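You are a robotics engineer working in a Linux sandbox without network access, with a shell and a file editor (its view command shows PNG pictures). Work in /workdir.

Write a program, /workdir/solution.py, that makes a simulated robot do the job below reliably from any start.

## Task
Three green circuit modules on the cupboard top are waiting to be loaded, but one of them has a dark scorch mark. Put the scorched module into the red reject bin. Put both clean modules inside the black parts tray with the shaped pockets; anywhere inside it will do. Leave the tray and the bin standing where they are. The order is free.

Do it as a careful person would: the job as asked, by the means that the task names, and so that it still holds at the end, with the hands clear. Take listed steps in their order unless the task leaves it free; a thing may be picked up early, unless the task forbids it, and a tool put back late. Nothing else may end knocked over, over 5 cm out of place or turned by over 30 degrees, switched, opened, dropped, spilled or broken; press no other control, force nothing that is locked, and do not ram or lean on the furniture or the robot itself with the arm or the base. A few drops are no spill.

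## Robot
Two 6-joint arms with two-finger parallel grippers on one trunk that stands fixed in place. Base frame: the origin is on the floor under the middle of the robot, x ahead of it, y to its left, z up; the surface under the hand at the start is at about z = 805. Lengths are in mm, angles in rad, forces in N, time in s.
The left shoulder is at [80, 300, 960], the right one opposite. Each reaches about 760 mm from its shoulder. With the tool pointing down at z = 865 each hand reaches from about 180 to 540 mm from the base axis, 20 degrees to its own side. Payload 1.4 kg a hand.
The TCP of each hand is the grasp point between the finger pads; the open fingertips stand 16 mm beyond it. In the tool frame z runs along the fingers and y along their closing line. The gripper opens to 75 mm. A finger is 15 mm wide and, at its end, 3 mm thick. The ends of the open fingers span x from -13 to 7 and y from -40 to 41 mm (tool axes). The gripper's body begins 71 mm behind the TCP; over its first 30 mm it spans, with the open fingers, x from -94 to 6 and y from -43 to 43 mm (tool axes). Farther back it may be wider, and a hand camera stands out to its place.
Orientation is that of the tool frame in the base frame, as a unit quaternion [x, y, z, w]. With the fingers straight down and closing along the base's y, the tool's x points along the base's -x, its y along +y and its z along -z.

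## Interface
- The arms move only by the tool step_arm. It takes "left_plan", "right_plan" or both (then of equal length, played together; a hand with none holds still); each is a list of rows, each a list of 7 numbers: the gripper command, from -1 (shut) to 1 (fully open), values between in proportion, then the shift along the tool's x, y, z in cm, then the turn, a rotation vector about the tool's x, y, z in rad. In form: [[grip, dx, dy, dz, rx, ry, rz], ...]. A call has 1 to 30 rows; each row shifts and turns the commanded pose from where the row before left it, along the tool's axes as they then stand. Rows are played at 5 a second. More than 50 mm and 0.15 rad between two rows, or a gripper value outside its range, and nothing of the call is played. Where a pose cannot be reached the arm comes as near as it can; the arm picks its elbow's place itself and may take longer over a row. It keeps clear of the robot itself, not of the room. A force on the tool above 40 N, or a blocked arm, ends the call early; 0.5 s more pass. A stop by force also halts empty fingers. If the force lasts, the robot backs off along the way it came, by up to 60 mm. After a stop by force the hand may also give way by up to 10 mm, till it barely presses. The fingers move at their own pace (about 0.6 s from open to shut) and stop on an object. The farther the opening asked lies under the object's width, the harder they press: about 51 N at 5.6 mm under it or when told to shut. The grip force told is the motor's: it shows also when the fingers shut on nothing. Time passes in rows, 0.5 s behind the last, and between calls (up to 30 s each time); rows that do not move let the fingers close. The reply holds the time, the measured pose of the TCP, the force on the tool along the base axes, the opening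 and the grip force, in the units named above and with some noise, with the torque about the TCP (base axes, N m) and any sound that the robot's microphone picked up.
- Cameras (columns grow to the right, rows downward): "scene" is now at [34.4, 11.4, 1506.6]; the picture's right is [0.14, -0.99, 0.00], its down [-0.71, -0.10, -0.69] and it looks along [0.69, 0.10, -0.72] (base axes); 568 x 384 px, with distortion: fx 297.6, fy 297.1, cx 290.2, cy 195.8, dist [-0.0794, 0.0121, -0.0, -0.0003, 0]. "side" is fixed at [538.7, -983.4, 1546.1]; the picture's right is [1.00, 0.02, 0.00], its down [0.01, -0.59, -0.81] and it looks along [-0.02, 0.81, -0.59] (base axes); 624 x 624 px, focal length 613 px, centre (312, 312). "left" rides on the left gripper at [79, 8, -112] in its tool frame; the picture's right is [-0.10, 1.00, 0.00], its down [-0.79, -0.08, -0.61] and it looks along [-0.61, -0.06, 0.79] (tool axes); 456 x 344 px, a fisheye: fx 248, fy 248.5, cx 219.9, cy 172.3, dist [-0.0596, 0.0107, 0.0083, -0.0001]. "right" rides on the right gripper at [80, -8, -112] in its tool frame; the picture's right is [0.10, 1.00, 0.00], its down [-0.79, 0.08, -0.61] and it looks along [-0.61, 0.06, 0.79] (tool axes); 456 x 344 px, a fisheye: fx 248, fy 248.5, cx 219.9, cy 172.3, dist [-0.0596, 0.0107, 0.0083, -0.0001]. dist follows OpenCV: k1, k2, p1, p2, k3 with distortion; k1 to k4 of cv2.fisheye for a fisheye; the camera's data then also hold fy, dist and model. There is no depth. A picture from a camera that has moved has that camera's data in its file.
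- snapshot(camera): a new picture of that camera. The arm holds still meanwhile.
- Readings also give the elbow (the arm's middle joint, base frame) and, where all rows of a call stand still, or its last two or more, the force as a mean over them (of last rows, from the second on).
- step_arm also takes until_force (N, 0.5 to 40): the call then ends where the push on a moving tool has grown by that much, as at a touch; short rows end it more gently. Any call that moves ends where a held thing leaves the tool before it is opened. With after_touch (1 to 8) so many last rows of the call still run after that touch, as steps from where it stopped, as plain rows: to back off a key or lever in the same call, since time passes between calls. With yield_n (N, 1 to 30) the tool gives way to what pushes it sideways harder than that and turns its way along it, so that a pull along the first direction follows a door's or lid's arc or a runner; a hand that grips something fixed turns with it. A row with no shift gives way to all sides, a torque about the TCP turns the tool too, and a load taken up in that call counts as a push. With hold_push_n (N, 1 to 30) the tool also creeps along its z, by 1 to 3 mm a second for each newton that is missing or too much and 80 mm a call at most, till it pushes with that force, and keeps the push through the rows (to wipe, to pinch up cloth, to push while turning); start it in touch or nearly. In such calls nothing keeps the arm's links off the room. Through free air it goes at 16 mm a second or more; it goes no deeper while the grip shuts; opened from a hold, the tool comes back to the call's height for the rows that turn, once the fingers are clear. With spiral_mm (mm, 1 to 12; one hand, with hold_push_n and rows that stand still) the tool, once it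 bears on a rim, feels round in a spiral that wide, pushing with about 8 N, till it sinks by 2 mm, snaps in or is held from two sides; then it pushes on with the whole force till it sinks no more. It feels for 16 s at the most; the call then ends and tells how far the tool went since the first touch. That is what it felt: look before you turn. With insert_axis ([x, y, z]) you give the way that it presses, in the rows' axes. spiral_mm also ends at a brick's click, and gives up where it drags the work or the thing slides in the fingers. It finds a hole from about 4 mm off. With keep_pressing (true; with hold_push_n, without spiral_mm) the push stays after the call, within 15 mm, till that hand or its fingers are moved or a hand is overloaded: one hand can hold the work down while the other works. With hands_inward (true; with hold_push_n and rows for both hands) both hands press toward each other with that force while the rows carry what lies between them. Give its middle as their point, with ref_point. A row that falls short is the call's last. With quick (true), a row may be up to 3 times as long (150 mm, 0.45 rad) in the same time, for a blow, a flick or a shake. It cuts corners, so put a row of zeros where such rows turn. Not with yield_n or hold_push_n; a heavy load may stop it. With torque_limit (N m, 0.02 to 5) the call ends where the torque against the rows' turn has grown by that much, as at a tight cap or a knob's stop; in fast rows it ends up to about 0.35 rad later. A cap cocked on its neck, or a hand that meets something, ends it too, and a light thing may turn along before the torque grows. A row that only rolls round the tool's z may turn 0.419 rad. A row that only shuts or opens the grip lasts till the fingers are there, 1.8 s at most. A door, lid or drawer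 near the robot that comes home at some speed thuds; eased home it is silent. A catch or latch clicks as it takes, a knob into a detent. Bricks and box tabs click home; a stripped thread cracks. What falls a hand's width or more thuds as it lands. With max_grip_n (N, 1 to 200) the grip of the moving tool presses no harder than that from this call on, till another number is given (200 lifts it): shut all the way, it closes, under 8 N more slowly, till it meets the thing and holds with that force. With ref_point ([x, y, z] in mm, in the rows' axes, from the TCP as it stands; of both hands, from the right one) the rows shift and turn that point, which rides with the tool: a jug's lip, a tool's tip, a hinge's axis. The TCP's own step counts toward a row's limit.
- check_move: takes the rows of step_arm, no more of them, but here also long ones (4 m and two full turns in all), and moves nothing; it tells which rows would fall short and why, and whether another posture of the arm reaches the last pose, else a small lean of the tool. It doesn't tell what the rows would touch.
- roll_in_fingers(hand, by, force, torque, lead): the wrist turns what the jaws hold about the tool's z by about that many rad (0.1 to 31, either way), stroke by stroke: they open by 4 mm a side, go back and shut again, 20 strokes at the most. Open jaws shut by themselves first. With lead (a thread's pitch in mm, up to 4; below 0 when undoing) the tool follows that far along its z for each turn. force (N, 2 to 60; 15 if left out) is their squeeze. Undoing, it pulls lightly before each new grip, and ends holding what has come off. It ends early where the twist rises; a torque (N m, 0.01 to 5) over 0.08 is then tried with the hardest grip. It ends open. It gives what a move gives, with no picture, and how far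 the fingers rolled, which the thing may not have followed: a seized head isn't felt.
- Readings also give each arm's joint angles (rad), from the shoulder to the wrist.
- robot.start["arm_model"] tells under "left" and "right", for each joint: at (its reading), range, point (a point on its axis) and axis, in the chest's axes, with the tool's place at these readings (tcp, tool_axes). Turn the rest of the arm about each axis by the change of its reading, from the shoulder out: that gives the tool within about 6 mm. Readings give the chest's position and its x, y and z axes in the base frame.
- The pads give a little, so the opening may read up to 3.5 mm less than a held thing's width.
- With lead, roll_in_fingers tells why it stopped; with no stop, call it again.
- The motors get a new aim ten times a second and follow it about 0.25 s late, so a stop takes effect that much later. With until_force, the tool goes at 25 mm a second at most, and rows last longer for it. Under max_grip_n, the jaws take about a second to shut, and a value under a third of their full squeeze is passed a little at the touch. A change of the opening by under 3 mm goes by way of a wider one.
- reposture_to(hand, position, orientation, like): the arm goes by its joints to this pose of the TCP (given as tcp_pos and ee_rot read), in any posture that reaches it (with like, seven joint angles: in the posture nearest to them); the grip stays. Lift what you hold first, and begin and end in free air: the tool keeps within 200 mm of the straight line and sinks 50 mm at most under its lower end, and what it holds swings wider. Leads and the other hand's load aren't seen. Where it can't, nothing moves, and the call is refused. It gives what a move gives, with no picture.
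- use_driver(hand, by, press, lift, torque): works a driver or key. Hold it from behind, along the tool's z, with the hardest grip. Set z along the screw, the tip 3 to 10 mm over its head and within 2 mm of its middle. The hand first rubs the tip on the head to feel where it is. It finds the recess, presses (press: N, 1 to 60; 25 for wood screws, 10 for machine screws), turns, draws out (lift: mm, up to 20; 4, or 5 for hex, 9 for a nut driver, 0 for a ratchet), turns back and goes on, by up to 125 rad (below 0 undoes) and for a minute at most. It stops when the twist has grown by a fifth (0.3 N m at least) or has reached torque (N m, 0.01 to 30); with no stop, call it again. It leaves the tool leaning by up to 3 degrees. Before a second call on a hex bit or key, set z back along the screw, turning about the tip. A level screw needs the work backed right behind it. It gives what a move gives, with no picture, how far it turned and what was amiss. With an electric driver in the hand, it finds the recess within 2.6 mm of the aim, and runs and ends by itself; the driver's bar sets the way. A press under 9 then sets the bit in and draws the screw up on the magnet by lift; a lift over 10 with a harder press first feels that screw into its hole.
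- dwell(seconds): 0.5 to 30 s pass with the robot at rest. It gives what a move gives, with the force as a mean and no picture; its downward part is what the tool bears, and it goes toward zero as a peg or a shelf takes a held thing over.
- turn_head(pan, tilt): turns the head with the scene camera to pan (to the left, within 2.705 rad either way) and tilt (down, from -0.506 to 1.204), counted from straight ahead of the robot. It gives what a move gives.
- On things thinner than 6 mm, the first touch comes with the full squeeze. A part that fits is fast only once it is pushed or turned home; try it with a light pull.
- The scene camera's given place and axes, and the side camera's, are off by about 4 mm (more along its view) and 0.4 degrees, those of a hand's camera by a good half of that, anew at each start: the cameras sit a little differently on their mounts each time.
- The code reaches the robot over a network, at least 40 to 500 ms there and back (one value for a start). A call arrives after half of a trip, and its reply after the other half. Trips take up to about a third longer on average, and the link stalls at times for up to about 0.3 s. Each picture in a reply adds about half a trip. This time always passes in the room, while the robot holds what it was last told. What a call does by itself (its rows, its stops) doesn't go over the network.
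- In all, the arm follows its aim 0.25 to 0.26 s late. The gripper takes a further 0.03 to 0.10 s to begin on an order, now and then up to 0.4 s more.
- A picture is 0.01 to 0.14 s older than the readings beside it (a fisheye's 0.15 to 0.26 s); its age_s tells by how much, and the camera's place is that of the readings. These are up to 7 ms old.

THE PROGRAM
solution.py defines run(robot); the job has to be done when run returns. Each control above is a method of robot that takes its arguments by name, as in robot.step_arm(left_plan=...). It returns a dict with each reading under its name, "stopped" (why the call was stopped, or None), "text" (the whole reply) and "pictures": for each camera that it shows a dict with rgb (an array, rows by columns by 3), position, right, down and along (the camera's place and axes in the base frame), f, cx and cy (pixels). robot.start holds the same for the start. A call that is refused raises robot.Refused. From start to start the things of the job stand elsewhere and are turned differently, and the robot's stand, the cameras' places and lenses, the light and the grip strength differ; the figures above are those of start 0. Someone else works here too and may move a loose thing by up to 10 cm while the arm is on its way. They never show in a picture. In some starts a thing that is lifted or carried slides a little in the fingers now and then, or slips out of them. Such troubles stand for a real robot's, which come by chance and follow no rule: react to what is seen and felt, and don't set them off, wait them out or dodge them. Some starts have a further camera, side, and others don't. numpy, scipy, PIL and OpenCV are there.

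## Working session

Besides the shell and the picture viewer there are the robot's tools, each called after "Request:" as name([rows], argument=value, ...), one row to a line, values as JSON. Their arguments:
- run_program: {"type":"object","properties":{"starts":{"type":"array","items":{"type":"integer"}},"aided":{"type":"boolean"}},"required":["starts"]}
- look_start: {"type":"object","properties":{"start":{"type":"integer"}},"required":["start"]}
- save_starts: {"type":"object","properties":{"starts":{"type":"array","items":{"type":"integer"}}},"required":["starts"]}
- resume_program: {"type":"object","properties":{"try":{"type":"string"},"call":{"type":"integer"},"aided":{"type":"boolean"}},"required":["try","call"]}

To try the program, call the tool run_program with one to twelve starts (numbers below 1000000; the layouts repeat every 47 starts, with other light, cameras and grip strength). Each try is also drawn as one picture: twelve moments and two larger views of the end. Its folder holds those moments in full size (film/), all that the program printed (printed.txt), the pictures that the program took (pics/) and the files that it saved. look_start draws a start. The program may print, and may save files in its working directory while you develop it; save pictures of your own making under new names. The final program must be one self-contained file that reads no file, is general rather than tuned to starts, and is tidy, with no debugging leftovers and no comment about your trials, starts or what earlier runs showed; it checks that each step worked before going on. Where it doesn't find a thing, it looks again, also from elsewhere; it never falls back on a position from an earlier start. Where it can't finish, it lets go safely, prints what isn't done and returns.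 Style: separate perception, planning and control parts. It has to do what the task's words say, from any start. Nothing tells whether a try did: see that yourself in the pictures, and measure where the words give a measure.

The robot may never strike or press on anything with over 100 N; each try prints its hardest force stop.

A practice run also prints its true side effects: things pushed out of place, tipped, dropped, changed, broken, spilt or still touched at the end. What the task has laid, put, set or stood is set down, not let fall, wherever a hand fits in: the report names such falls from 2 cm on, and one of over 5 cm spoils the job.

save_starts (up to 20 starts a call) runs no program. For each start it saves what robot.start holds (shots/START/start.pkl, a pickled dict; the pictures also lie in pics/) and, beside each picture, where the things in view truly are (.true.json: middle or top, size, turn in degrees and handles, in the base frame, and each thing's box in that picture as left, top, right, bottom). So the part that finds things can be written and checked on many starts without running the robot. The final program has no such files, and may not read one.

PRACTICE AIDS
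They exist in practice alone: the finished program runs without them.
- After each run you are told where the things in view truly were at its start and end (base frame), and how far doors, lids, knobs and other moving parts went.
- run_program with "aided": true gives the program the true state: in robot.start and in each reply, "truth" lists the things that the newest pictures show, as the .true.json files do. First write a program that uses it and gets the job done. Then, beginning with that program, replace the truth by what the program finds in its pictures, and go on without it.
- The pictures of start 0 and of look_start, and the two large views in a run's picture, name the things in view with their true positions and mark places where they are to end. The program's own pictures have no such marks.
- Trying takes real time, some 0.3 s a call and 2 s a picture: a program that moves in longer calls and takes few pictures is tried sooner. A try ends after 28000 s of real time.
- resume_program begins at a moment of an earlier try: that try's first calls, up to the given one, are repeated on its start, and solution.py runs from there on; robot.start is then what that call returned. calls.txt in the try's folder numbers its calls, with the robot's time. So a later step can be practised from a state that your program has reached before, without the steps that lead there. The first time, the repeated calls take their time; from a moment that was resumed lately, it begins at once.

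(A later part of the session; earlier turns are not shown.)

View /workdir/view/a.png

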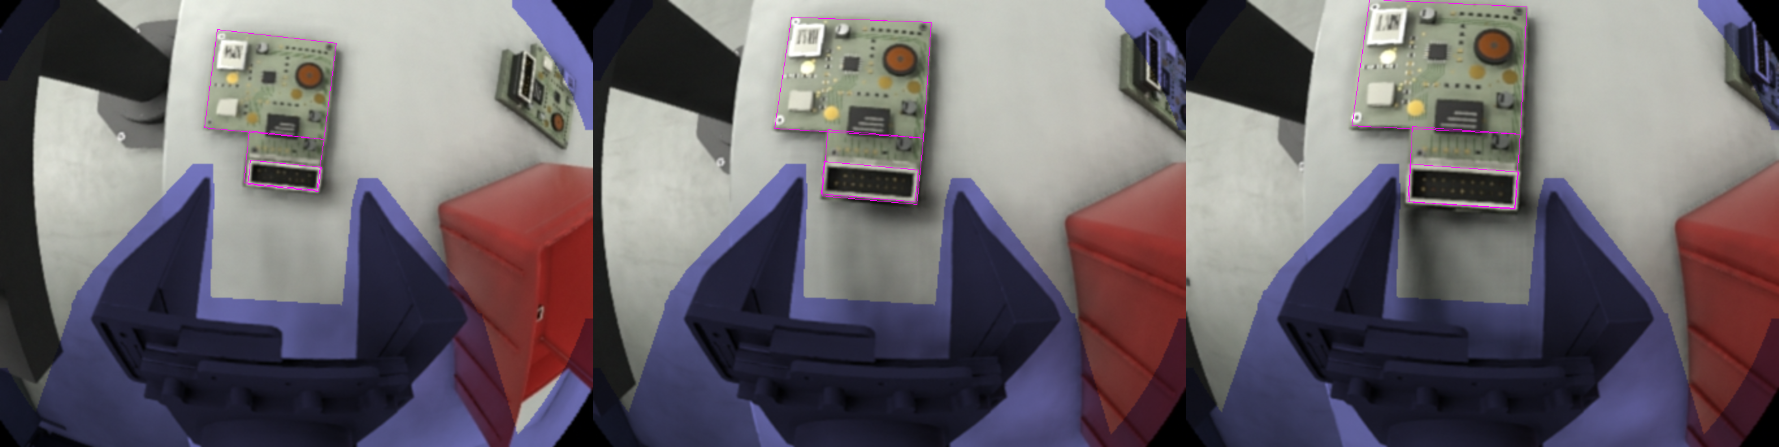

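```bash
cd /workdir && ls && wc -l src/*.py dev/*.py && cat build.sh && cat src/a_head.py src/b_shapes.py
```

```text
build.sh
dev
pics
runs
shots
solution.py
src
start0
view
  109 src/a_head.py
   77 src/b_shapes.py
  347 src/c_perception.py
  452 src/d_planning.py
  233 src/e_control.py
   82 src/f_job.py
   53 dev/ba.py
   66 dev/base.py
   24 dev/cam.py
   10 dev/common.py
   21 dev/e1.py
   31 dev/e2.py
   22 dev/e3.py
   14 dev/hv.py
   14 dev/kin.py
   28 dev/lib.py
   12 dev/mont.py
    7 dev/pics.py
   16 dev/t1.py
   10 dev/t1b.py
   13 dev/t2.py
   16 dev/t3.py
   21 dev/t4.py
   18 dev/t5.py
   14 dev/t6.py
   12 dev/t7.py
    8 dev/t8.py
   82 dev/tail.py
   25 dev/x4.py
    9 dev/x5.py
   13 dev/x6.py
   25 dev/x_common.py
 1884 total
#!/bin/sh
cd /workdir
if [ "$1" = dev ]; then cat src/*.py dev/tail.py > solution.py; else cat src/*.py > solution.py; fi
python3 -c "import ast;ast.parse(open('solution.py').read())"
"""Sort three circuit modules: the scorched one into the red bin, the clean ones into the tray.

Lengths are in mm and angles in rad. A pose is a 4x4 matrix, in the base frame unless
stated otherwise. The parts of the file: geometry, shapes, perception, planning, control
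and the job itself.
"""
from collections import Counter
from contextlib import suppress
from dataclasses import dataclass, replace
from itertools import product

import cv2
import numpy as np
from scipy.optimize import minimize
from scipy.spatial import ConvexHull
from scipy.spatial.transform import Rotation

# ======================================================================================
# Geometry
# ======================================================================================


def pose(rotation, position):
    """Pose, or stack of poses, from rotation matrices and positions."""
    rotation, position = np.asarray(rotation, float), np.asarray(position, float)
    out = np.zeros(np.broadcast_shapes(rotation.shape[:-2], position.shape[:-1]) + (4, 4))
    out[..., :3, :3], out[..., :3, 3], out[..., 3, 3] = rotation, position, 1
    return out


def about(axis, angle):
    """Rotation matrices about the axis 'x', 'y' or 'z'."""
    i = "xyz".index(axis)
    j, k = (i + 1) % 3, (i + 2) % 3
    out = np.zeros(np.shape(angle) + (3, 3))
    out[..., i, i] = 1
    out[..., j, j] = out[..., k, k] = np.cos(angle)
    out[..., k, j], out[..., j, k] = np.sin(angle), -np.sin(angle)
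    return out


def from_vector(vector):
    return Rotation.from_rotvec(vector).as_matrix()


def to_vector(rotation):
    return Rotation.from_matrix(rotation).as_rotvec()


def inverse(frame):
    return np.linalg.inv(frame)


def apply(frame, points):
    """Points given in a frame (or in each of a stack of frames), seen from outside it."""
    origin = frame[:3, 3] if frame.ndim == 2 else frame[..., None, :3, 3]
    return np.asarray(points, float) @ np.swapaxes(frame[..., :3, :3], -1, -2) + origin


def shifted(frame, shift):
    return pose(frame[..., :3, :3], frame[..., :3, 3] + np.asarray(shift, float))


def raised(frame, height):
    return shifted(frame, np.multiply.outer(height, [0, 0, 1]))


def standing(x, y, z, yaw):
    """Level pose."""
    return pose(about("z", yaw), np.stack(np.broadcast_arrays(x, y, z), -1))


def yaw_of(frame):
    return np.arctan2(frame[..., 1, 0] - frame[..., 0, 1], frame[..., 0, 0] + frame[..., 1, 1])


def gap(a, b):
    """Distance and angle between two poses."""
    step = inverse(a) @ b
    return np.linalg.norm(step[:3, 3]), np.linalg.norm(to_vector(step[:3, :3]))


def line(a, b, step=25.0, turn=0.1):
    """Evenly spaced poses on the straight way from a (left out) to b."""
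    distance, angle = gap(a, b)
    count = int(max(1, np.ceil(distance / step), np.ceil(angle / turn)))
    share = np.arange(1, count + 1)[:, None] / count
    spin = from_vector(share * to_vector(b[:3, :3] @ a[:3, :3].T))
    return pose(spin @ a[:3, :3], a[:3, 3] + share * (b[:3, 3] - a[:3, 3]))


def rectangle(x0, x1, y0, y1):
    return np.array([(x0, y0), (x1, y0), (x1, y1), (x0, y1)], float)


def disc(x, y, radius):
    angle = np.linspace(0, 2 * np.pi, 12, endpoint=False)
    return np.stack([x + radius * np.cos(angle), y + radius * np.sin(angle)], -1)


def prism(outline, *heights):
    """Corners of an outline repeated at each of the heights."""
    return np.array([(x, y, z) for z in heights for x, y in outline], float)


def box_corners(box):
    return prism(rectangle(*box[:4]), *box[4:])


# ======================================================================================
# Shapes. Each thing's frame lies in the middle of its foot; a box is x0, x1, y0, y1, z0, z1.
# ======================================================================================

TABLE_Z = 805.0

# A module is an L-shaped board, too wide for the gripper except at the tab with the connector.
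BOARD_TOP = 10.0
BOARD, TAB = (-43, 43, -56, 18, 0, BOARD_TOP), (-43, 11, 18, 56, 0, BOARD_TOP)
CONNECTOR = (-39.5, 7.8, 36.3, 52.7, BOARD_TOP, 29.7)
MODULE_BOXES = (BOARD, TAB, CONNECTOR)

TABLE_COLOUR, TRAY_COLOUR = (185, 187, 190), (48, 50, 56)
GREEN, EDGE = (150, 163, 135), (80, 90, 72)
BLACK, GREY, WHITE = (35, 35, 36), (85, 87, 92), (232, 232, 228)
COPPER, GOLD, SINGED, CHARRED = (145, 72, 30), (130, 105, 45), (100, 82, 55), (50, 46, 45)

RESISTOR_ROWS = (((-36, -46.4), (-8.6, -46.4), 7), ((-19.8, -3.8), (-4.5, -3.8), 4),
                 ((22.6, -14.1), (38, -14.1), 4), ((-9.6, -28.2), (-9.6, -38.4), 3),
                 ((14.5, -20.2), (14.5, -30.3), 3), ((14.5, 5.1), (14.5, 0.1), 2))
# Outline, foot height, top height, top colour, side colour; in the order of drawing.
SCORCH_MARK = (
    [(disc(x, y, r), 10, 10, SINGED, SINGED)
     for x, y, r in ((-12, -19, 19), (-14, 1, 16), (1, 7, 11), (11, -14, 11))]
    + [(disc(x, y, r), 10, 10, CHARRED, CHARRED)
       for x, y, r in ((-11, -17, 15), (-12, -1, 13), (5, -14, 8))])
CLEAN_PADS = [(disc(x, y, 4), 10, 10, GOLD, GOLD) for x, y in ((-18.8, -11.8), (9.5, 8.3))]
COMPONENTS = (
    [(disc(x, y, 2.7), 10, 10, GREY, GREY) for x, y in ((-39, -52), (39, -52), (39, 13), (6, 31))]
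    + [(disc(x, y, 4), 10, 10, GOLD, GOLD) for x, y in ((-35.3, -10.8), (26.7, -19.7))]
    + [(rectangle(x - 1.3, x + 1.3, y - 0.9, y + 0.9), 10, 10, BLACK, BLACK)
       for first, last, count in RESISTOR_ROWS for x, y in np.linspace(first, last, count)]
    + [(rectangle(-3, 6, -26.7, -17.7), 10, 11, BLACK, BLACK),
       (rectangle(-23, -0.5, 4.5, 20.3), 10, 13, BLACK, BLACK),
       (rectangle(-19, -5, 10, 17), 13, 13, GREY, GREY),
       (rectangle(19.6, 33.6, -3.8, 8.3), 10, 14, WHITE, GREEN),
       (rectangle(18.2, 38.2, -46.8, -24.8), 10, 14.5, GREY, GREY),
       (rectangle(20.4, 36.0, -45.0, -26.6), 14.5, 14.5, WHITE, WHITE),
       (rectangle(22.5, 34.0, -43.0, -33.5), 14.5, 14.5, (150, 150, 148), WHITE),
       (disc(-26.2, -26.2, 10), 10, 14.5, BLACK, BLACK),
       (disc(-26.2, -26.2, 7.6), 15, 15, COPPER, COPPER)]
    + [(disc(x, y, 4.3), 10, 16, GREY, BLACK) for x, y in ((-32, 22.5), (-33, 2.3), (8, -43.5))]
    + [(rectangle(-40, 8.3, 32.5, 36.3), 10, 11, (200, 200, 198), GREY),
       (rectangle(*CONNECTOR[:4]), *CONNECTOR[4:], WHITE, BLACK),
       (rectangle(-37.2, 5.5, 38.4, 50.6), 29.7, 29.7, (25, 24, 20), BLACK)])
# Bare board inside the scorch mark, and bare board away from it.
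MARK_SPOTS = prism([(-13, 0), (-8, -9), (-13, -8), (-3, -11), (5, -13), (-20, 0)], BOARD_TOP)
PLAIN_SPOTS = prism([(25, -9), (34, -9), (20, 13), (-20, -52), (-5, -52), (12, -36)], BOARD_TOP)

BIN_FLOOR, BIN_RIM = 4.0, 125.0
BIN_WALLS = ((-73, -69, -116, 116, 0, BIN_RIM), (69, 73, -116, 116, 0, BIN_RIM),
             (-73, 73, 107, 116, 0, BIN_RIM), (-73, 73, -116, -110, 0, 69),
             (-73, -62, -116, -110, 0, BIN_RIM), (62, 73, -116, -110, 0, BIN_RIM))
BIN_BOTTOM = (-73, 73, -116, 116, 0, BIN_FLOOR)
BIN_INSIDE = np.array([69.0, 108.0])

# The tray is so nearly square that its walls are given room for either quarter turn.
TRAY_DECK, TRAY_RIM, TRAY_INSIDE, TRAY_OUTSIDE = 66.0, 84.0, 180.0, 208.0
TRAY_BODY = (-200, 200, -190, 190, 0, TRAY_DECK)
TRAY_WALLS = ((-208, -180, -208, 208, 0, TRAY_RIM), (180, 208, -208, 208, 0, TRAY_RIM),
              (-208, 208, -208, -180, 0, TRAY_RIM), (-208, 208, 180, 208, 0, TRAY_RIM))
TRAY_OUTLINE = np.concatenate([disc(x, y, 22) for x, y in rectangle(-188, 188, -178, 178)])

FULL_OPENING = 75.0
HAND_CAMERA = (80, 0, -112)
CLEAR_SIGHT = np.array([-0.28, 0, 0.96])     # where that camera sees past the fingers
PALM = (-94, 9, -60, 60, -130, -64)
# Cuts through a finger in the tool frame: z, least x, greatest x, thickness.
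FINGER_CUTS = ((16, -7, 7, 3), (2, -15, 7, 4), (-12, -23, 7, 6), (-26, -33, 7, 10),
               (-40, -47, 7, 16), (-54, -68, 7, 22), (-68, -92, 7, 24))


def finger_outline(opening, side):
    return np.array([(x, side * (opening / 2 + y), z) for z, x0, x1, thickness in FINGER_CUTS
                     for x in (x0, x1) for y in (0, thickness)])
```

```bash
cd /workdir && cat src/c_perception.py
```

```text
# ======================================================================================
# Perception
# ======================================================================================

ALL_TURNS = np.radians(np.arange(0, 360, 10))
LEVEL_SLACK = (30, 30, 0.1, 0.001, 0.001, 0.4)
HAND_SLACK = (30, 30, 20, 0.1, 0.1, 0.4)
GRIP_SLACK = (4, 1, 4, 0.005, 0.08, 0.005)
SURE_MATCH, FAIR_MATCH = 0.68, 0.48
SCORCH_SHADE = 0.62


def fill(image, points, colour):
    """Paint the convex hull of points given in (fractional) pixels."""
    hull = cv2.convexHull(np.round(np.clip(points, -4000, 4000) * 16).astype(np.int32))
    cv2.fillConvexPoly(image, hull, colour, cv2.LINE_8, 4)


def blur(image, sigma):
    return cv2.GaussianBlur(image, (0, 0), max(sigma, 0.3))


class View:
    """A picture with its camera, and a mask of the pixels that the robot does not hide."""

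    def __init__(self, picture):
        self.rgb = np.asarray(picture["rgb"], np.float32)
        axes = np.array([picture["right"], picture["down"], picture["along"]], float).T
        self.pose = pose(axes, picture["position"])
        self.focal = np.array([picture["f"], picture.get("fy", picture["f"])], float)
        self.centre = np.array([picture["cx"], picture["cy"]], float) - 0.5
        self.dist = np.array(picture.get("dist", np.zeros(5)), float)
        self.fisheye = picture.get("model") == "fisheye"
        self.free = np.ones(self.rgb.shape[:2], np.uint8)
        if self.fisheye:
            row, column = np.indices(self.free.shape)
            radius = np.hypot(column - self.centre[0], row - self.centre[1])
            self.free[radius > self.focal[0]] = 0

    def project(self, points):
        x, y, z = np.moveaxis((points - self.pose[:3, 3]) @ self.pose[:3, :3], -1, 0)
        radius = np.hypot(x, y) + 1e-9
        if self.fisheye:
            angle = np.minimum(np.arctan2(radius, z), 1.7)
            bent = angle * np.polyval([*self.dist[::-1], 1], angle ** 2)
        else:
            slope = np.minimum(radius / np.maximum(z, 1), 3)
            bent = slope * np.polyval([*self.dist[[4, 1, 0]], 1], slope ** 2)
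        return np.stack([x, y], -1) * (bent / radius)[..., None] * self.focal + self.centre

    def hide(self, solids, border):
        """Mask out convex solids (given by their corners) with a border in pixels."""
        for corners in solids:
            fill(self.free, self.project(corners), 0)
        self.free = cv2.erode(self.free, np.ones((2 * border + 1,) * 2, np.uint8))

    def sample(self, points):
        """Colour at a 2-D array of points in space, and whether each is in free sight."""
        where = self.project(points).astype(np.float32)
        colour = cv2.remap(self.rgb, where, None, cv2.INTER_LINEAR,
                           borderMode=cv2.BORDER_REPLICATE)
        return colour, cv2.remap(self.free, where, None, cv2.INTER_NEAREST) > 0

    def eye_in(self, frame):
        return apply(inverse(frame), self.pose[:3, 3])

    def pixel_size_at(self, frame):
        return np.linalg.norm(self.eye_in(frame)) / self.focal[0]


@dataclass(eq=False)
class Module:
    pose: np.ndarray
    match: float      # correlation of the picture with the drawn module
    seen: float       # share of the module in free sight
    shade: float      # brightness where a scorch mark would be, relative to the bare board

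    @property
    def scorched(self):
        return self.shade < SCORCH_SHADE


def flat_grid(half, cell):
    """Square grid of points in the plane z = 0."""
    ticks = np.arange(-int(half / cell), int(half / cell) + 1) * cell
    x, y = np.meshgrid(ticks, ticks)
    return np.stack([x, y, np.zeros(x.shape)], -1)


def draw_module(frame, eye, scorched, grid, backdrop):
    """A module as seen from the eye, cast onto a flat grid: its colour, height and cover.

    The module's frame and the eye are given in the frame of the grid.
    """
    fine = 4
    scale, size = fine / (grid[0, 1, 0] - grid[0, 0, 0]), fine * len(grid)
    canvas = np.empty((size, size, 4), np.uint8)
    cv2.rectangle(canvas, (0, 0), (size, size), (*backdrop, 0), -1)

    def paint(outline, foot, top, colour):
        ray = apply(frame, prism(outline, foot, top)) - eye
        cast = eye - ray * eye[2] / np.minimum(ray[:, 2:], -1)
        fill(canvas, cast[:, :2] * scale + (size - 1) / 2, (*colour, 4 * (foot + top)))

    for foot, colour in ((0, EDGE), (BOARD_TOP, GREEN)):
        for box in (BOARD, TAB):
            paint(rectangle(*box[:4]), foot, BOARD_TOP, colour)
    for outline, foot, top, colour, side in (SCORCH_MARK if scorched else CLEAN_PADS) + COMPONENTS:
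        if top > foot:
            paint(outline, foot, top, side)
        paint(outline, top, top, colour)
    small = cv2.resize(canvas, grid.shape[:2], interpolation=cv2.INTER_AREA).astype(np.float32)
    return small[..., :3].copy(), np.maximum(small[..., 3] / 8, BOARD_TOP / 2), small[..., 3] > 0


def widened(mask, cells):
    kernel = np.ones((2 * abs(int(cells)) + 1,) * 2, np.uint8)
    return (cv2.dilate if cells > 0 else cv2.erode)(mask.astype(np.uint8), kernel) > 0


def detail(image, mask, sigma):
    """Contrast of the masked part of an image at one scale, free of shading and colour cast."""
    mask = mask.astype(np.float32)
    fine, broad = (blur(image * mask[..., None], s) / (blur(mask, s)[..., None] + 1e-6) + 8
                   for s in (sigma, 3 + 2.5 * sigma))
    return np.log(fine / broad)


def search_module(view, spot, radius, turns, backdrop=TABLE_COLOUR, cell=3.0):
    """Best level pose of a module within the radius of a spot, among the given turns."""
    plane = raised(pose(np.eye(3), spot), BOARD_TOP)
    image, free = view.sample(apply(plane, flat_grid(90 + radius, cell / 2)))
    image, free = blur(image, 1.0)[::2, ::2], free[::2, ::2].astype(np.float32)
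    image = detail(image, free, 0.7).mean(-1) * free
    grid, best = flat_grid(90, cell), (-np.inf, None)

    def slide(a, b):
        return cv2.matchTemplate(a, b, cv2.TM_CCORR)

    for yaw, scorched in product(turns, (False, True)):
        colour, _, cover = draw_module(standing(0, 0, -BOARD_TOP, yaw), view.eye_in(plane),
                                       scorched, grid, backdrop)
        mask = widened(cover, 1).astype(np.float32)
        drawn = detail(colour, np.ones_like(mask), 0.9).mean(-1) * mask
        power = np.maximum(slide(free, drawn ** 2), 0.5 * (drawn ** 2).sum())
        score = slide(image, drawn) / np.sqrt(power * (slide(image ** 2, mask).clip(0) + 1))
        _, top, _, at = cv2.minMaxLoc(score)
        if top > best[0]:
            x, y = spot[:2] + (np.array(at) - (len(score) - 1) / 2) * cell
            best = (top, standing(x, y, spot[2], yaw))
    return best[1]


def shade_of(view, frame):
    """Brightness at the place of the scorch mark relative to the bare board."""
    colour, free = view.sample(apply(frame, np.stack([MARK_SPOTS, PLAIN_SPOTS])))
    mark, plain = (np.median(c[f] if f.any() else c) for c, f in zip(colour[..., 1], free))
    return float(mark / max(plain, 1))


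def compare_module(view, frame, scorched, sigma, backdrop):
    """Compare the picture with a module drawn at a pose, both blurred by sigma.

    Returns the correlation, the share in sight, and the normal equations for a better pose.
    """
    middle, pixel = np.array([0, 0, BOARD_TOP]), view.pixel_size_at(frame)
    eye = view.eye_in(frame)
    screen = pose(Rotation.align_vectors([eye - middle], [[0, 0, 1]])[0].as_matrix(), middle)
    cell = max(np.clip(0.7 * pixel, 0.8, 1.6), sigma / 2)
    grid, distance = flat_grid(85, cell), np.linalg.norm(eye - middle)
    drawn, height, cover = draw_module(inverse(screen), np.array([0, 0, distance]), scorched,
                                       grid, backdrop or GREEN)
    image, free = view.sample(apply(frame @ screen, grid))
    used = widened(cover, 2 + sigma / cell if backdrop else -1) & free
    if eye[2] < 2 * BOARD_TOP or used.sum() <= 0.15 * cover.sum():
        return 0.0, 0.0, np.zeros((6, 6)), np.zeros(6)

    drawn = detail(blur(drawn, 0.6 * pixel / cell), used, sigma / cell)
    image = detail(image, used, sigma / cell)
    power = np.mean(drawn[used] ** 2) + 1e-6
    image *= np.sqrt(power / (np.mean(image[used] ** 2) + 1e-6))
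    error = image - drawn
    weight = 1 / (1 + blur((error ** 2).mean(-1) * used, 1.5)[used] / (0.6 * sigma * power))

    slope_y, slope_x = (g[used] for g in np.gradient((drawn + image) / 2, cell, axis=(0, 1)))
    slope_z = (slope_x * grid[used][:, :1] + slope_y * grid[used][:, 1:2]) / distance
    ray = apply(screen, grid[used]) - eye
    depth = np.clip((height[used] - eye[2]) / np.minimum(ray[:, 2], -1), 0.6, 1.6)[:, None]
    slope = np.stack([slope_x, slope_y, slope_z], -1) @ screen[:3, :3].T / depth[..., None]
    lever = (eye + ray * depth)[:, None]
    jacobian = -np.concatenate([slope, np.cross(lever, slope)], -1).reshape(-1, 6)
    trusted = jacobian.T * np.repeat(weight, 3) * (cell / np.hypot(sigma, pixel)) ** 2 / (5 * power)
    match = np.mean(image[used] * drawn[used]) / power
    return match, free[cover].mean(), trusted @ jacobian, trusted @ error[used].ravel()


def align_module(view, start, slack, scorched=None, backdrop=TABLE_COLOUR, pivot=np.eye(4)):
    """Refine a module's pose, from coarse to fine, till its drawing lies on the picture.

    slack: how far the pose may be expected to lie from the start, along and about the axes
    of the pivot (a pose in the module's frame). backdrop: the colour round it, if known.
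    """
    axes, lever = pivot[:3, :3].T, np.cross(pivot[:3, 3], np.eye(3))
    to_pivot = np.block([[axes, axes @ lever], [np.zeros((3, 3)), axes]])
    frame, stiffness = start, to_pivot.T / np.asarray(slack, float) ** 2
    for sigma in (4, 2, 1):
        marked = shade_of(view, frame) < SCORCH_SHADE if scorched is None else scorched
        for _ in range(8):
            match, seen, normal, gradient = compare_module(view, frame, marked, sigma, backdrop)
            moved = inverse(start @ pivot) @ frame @ pivot
            pull = stiffness @ np.r_[moved[:3, 3], to_vector(moved[:3, :3])]
            step = np.linalg.solve(normal + stiffness @ to_pivot, gradient - pull)
            frame = frame @ pose(from_vector(step[3:]), step[:3])
            if np.linalg.norm(step * [1, 1, 1, 40, 40, 40]) < 0.1 * sigma:
                break
    return Module(frame, float(match), float(seen), shade_of(view, frame))


def within(frame, half_size, points):
    """Whether the points lie over a rectangle round the frame's origin."""
    return (np.abs(apply(inverse(frame), points)[..., :2]) < half_size).all(-1)


def table_colour(view):
    """The colour that the cupboard top has in the picture."""
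    x, y = np.meshgrid(np.arange(400, 750, 10.0), np.arange(-450, 450, 10.0))
    colour, free = view.sample(np.stack([x, y, np.full(x.shape, TABLE_Z)], -1))
    return np.maximum(np.percentile(colour[free] if free.any() else view.rgb[0], 75, axis=0), 1)


def green_spots(view, height, count, region, cell=4.0):
    """The places of a region that look most like a circuit board, the likeliest first."""
    x, y = np.meshgrid(np.arange(180, 980, cell), np.arange(-800, 800, cell))
    points = np.stack([x, y, np.full(x.shape, height + BOARD_TOP)], -1)
    image, free = view.sample(points)
    red, green, blue = np.moveaxis(image / table_colour(view), -1, 0)
    tint = ((green - blue - np.maximum(red - green, 0) / 2).clip(0) * free).astype(np.float32)
    score = (blur(tint, 18 / cell) - blur(tint, 60 / cell)) * region(points)
    spots = []
    for _ in range(count):
        at = np.unravel_index(score.argmax(), score.shape)
        if score[at] < 0.012:
            break
        spots.append(np.array([x[at], y[at], height]))
        score[np.hypot(x - x[at], y - y[at]) < 70] = 0
    return spots


def distinct(modules):
    """The modules, less those that lie in the place of a better matched one."""
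    core, kept = 0.6 * box_corners((-43, 43, -56, 18, 0, 0)), []
    for module in sorted(modules, key=lambda module: -module.match):
        if not any(within(other.pose @ standing(0, -19, 0, 0), (43, 37),
                          apply(module.pose, core)).any() or gap(module.pose, other.pose)[0] < 65
                   for other in kept):
            kept.append(module)
    return kept


def find_on_table(view, tray):
    """The modules that lie face up on the cupboard top."""
    spots = green_spots(view, TABLE_Z, 6, lambda points: ~within(tray, TRAY_INSIDE, points))
    found = [align_module(view, search_module(view, spot, 42, ALL_TURNS), LEVEL_SLACK)
             for spot in spots]
    return distinct(module for module in found if module.match > SURE_MATCH and module.seen > 0.6)


def find_in_tray(view, tray):
    """The modules that lie face up in the tray."""
    spots = green_spots(view, TABLE_Z + TRAY_DECK, 4,
                        lambda points: within(tray, TRAY_INSIDE, points))
    found = [align_module(view, search_module(view, spot, 42, ALL_TURNS, TRAY_COLOUR),
                          LEVEL_SLACK, backdrop=TRAY_COLOUR) for spot in spots]
    return distinct(module for module in found if module.match > SURE_MATCH and module.seen > 0.6)


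class Silhouette:
    """Finds a level thing by how its convex solids cover the pixels that look like it."""

    FINE = 2

    def __init__(self, view, likeness, solids, turns):
        self.view, self.solids, self.turns = view, solids, turns
        self.likeness = cv2.resize((likeness.clip(-1, 1) * view.free).astype(np.float32), None,
                                   fx=self.FINE, fy=self.FINE, interpolation=cv2.INTER_LINEAR)

    def pixels(self, points):
        return ((self.view.project(points) + 0.5) * self.FINE - 0.5).astype(np.float32)

    def cover(self, frame):
        mask = np.zeros(self.likeness.shape, np.uint8)
        for solid in self.solids:
            fill(mask, self.pixels(apply(frame, solid)), 1)
        return mask.view(bool)

    def overlap(self, frame):
        """How well the thing at that pose agrees with the picture, from 0 to 1."""
        inside = self.cover(frame)
        around = widened(inside, 8 * self.FINE) & ~inside
        hits = (self.likeness[inside] > 0).sum()
        misses = (self.likeness[inside] < 0).sum() + (self.likeness[around] > 0).sum()
        return hits / max(hits + misses, 0.5 * inside.sum(), 1)

    def refine(self, frame, step, calls):
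        """The best pose near the given one, with its score."""
        def frame_of(values):
            return standing(values[0], values[1], TABLE_Z, values[2] / 100)

        values = np.r_[frame[:2, 3], 100 * yaw_of(frame)]
        options = {"initial_simplex": np.vstack([values, values + step * np.eye(3)]),
                   "maxfev": calls, "xatol": 0.2}
        result = minimize(lambda v: -self.likeness[self.cover(frame_of(v))].sum(), values,
                          method="Nelder-Mead", options=options)
        return frame_of(result.x), -result.fun

    def find(self):
        corners, cell = np.concatenate(self.solids), 10.0
        size = int(np.ptp(corners[:, :2], axis=0).mean() / cell)
        x, y = np.meshgrid(np.arange(290, 1050, cell), np.arange(-900, 900, cell))
        points = np.stack([x, y, np.full(x.shape, TABLE_Z + 65)], -1)
        plan = cv2.remap(self.likeness, self.pixels(points), None, cv2.INTER_LINEAR)
        inner, outer = (cv2.blur(plan, (n, n), borderType=cv2.BORDER_CONSTANT)
                        for n in (size, size + 14))
        at = np.unravel_index((inner - 0.6 * outer).argmax(), plan.shape)
        rough = [self.refine(standing(x[at], y[at], TABLE_Z, yaw), 25, 70) for yaw in self.turns]
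        rough.sort(key=lambda fit: -fit[1])
        return max((self.refine(frame, 6, 90) for frame, _ in rough[:3]), key=lambda fit: fit[1])[0]

    def has_left(self, frame):
        """Whether the picture shows the thing clearly elsewhere than at that pose."""
        now = self.refine(frame, 40, 120)[0]
        return gap(frame, now)[0] > 12 and self.overlap(now) > self.overlap(frame) + 0.08


def bin_in(view):
    red, green, blue = np.moveaxis(view.rgb / table_colour(view), -1, 0)
    redness = (red - np.maximum(green, blue)) / (red + 0.1)
    solids = [box_corners(box) for box in (*BIN_WALLS, BIN_BOTTOM)]
    return Silhouette(view, (redness - 0.24) / 0.16, solids, ALL_TURNS[::3])


def tray_in(view):
    darkness = (0.55 - (view.rgb / table_colour(view)).max(-1)) / 0.15
    solids = [box_corners(TRAY_BODY), prism(TRAY_OUTLINE, TRAY_DECK, TRAY_RIM)]
    return Silhouette(view, darkness, solids, ALL_TURNS[:18:3])
```

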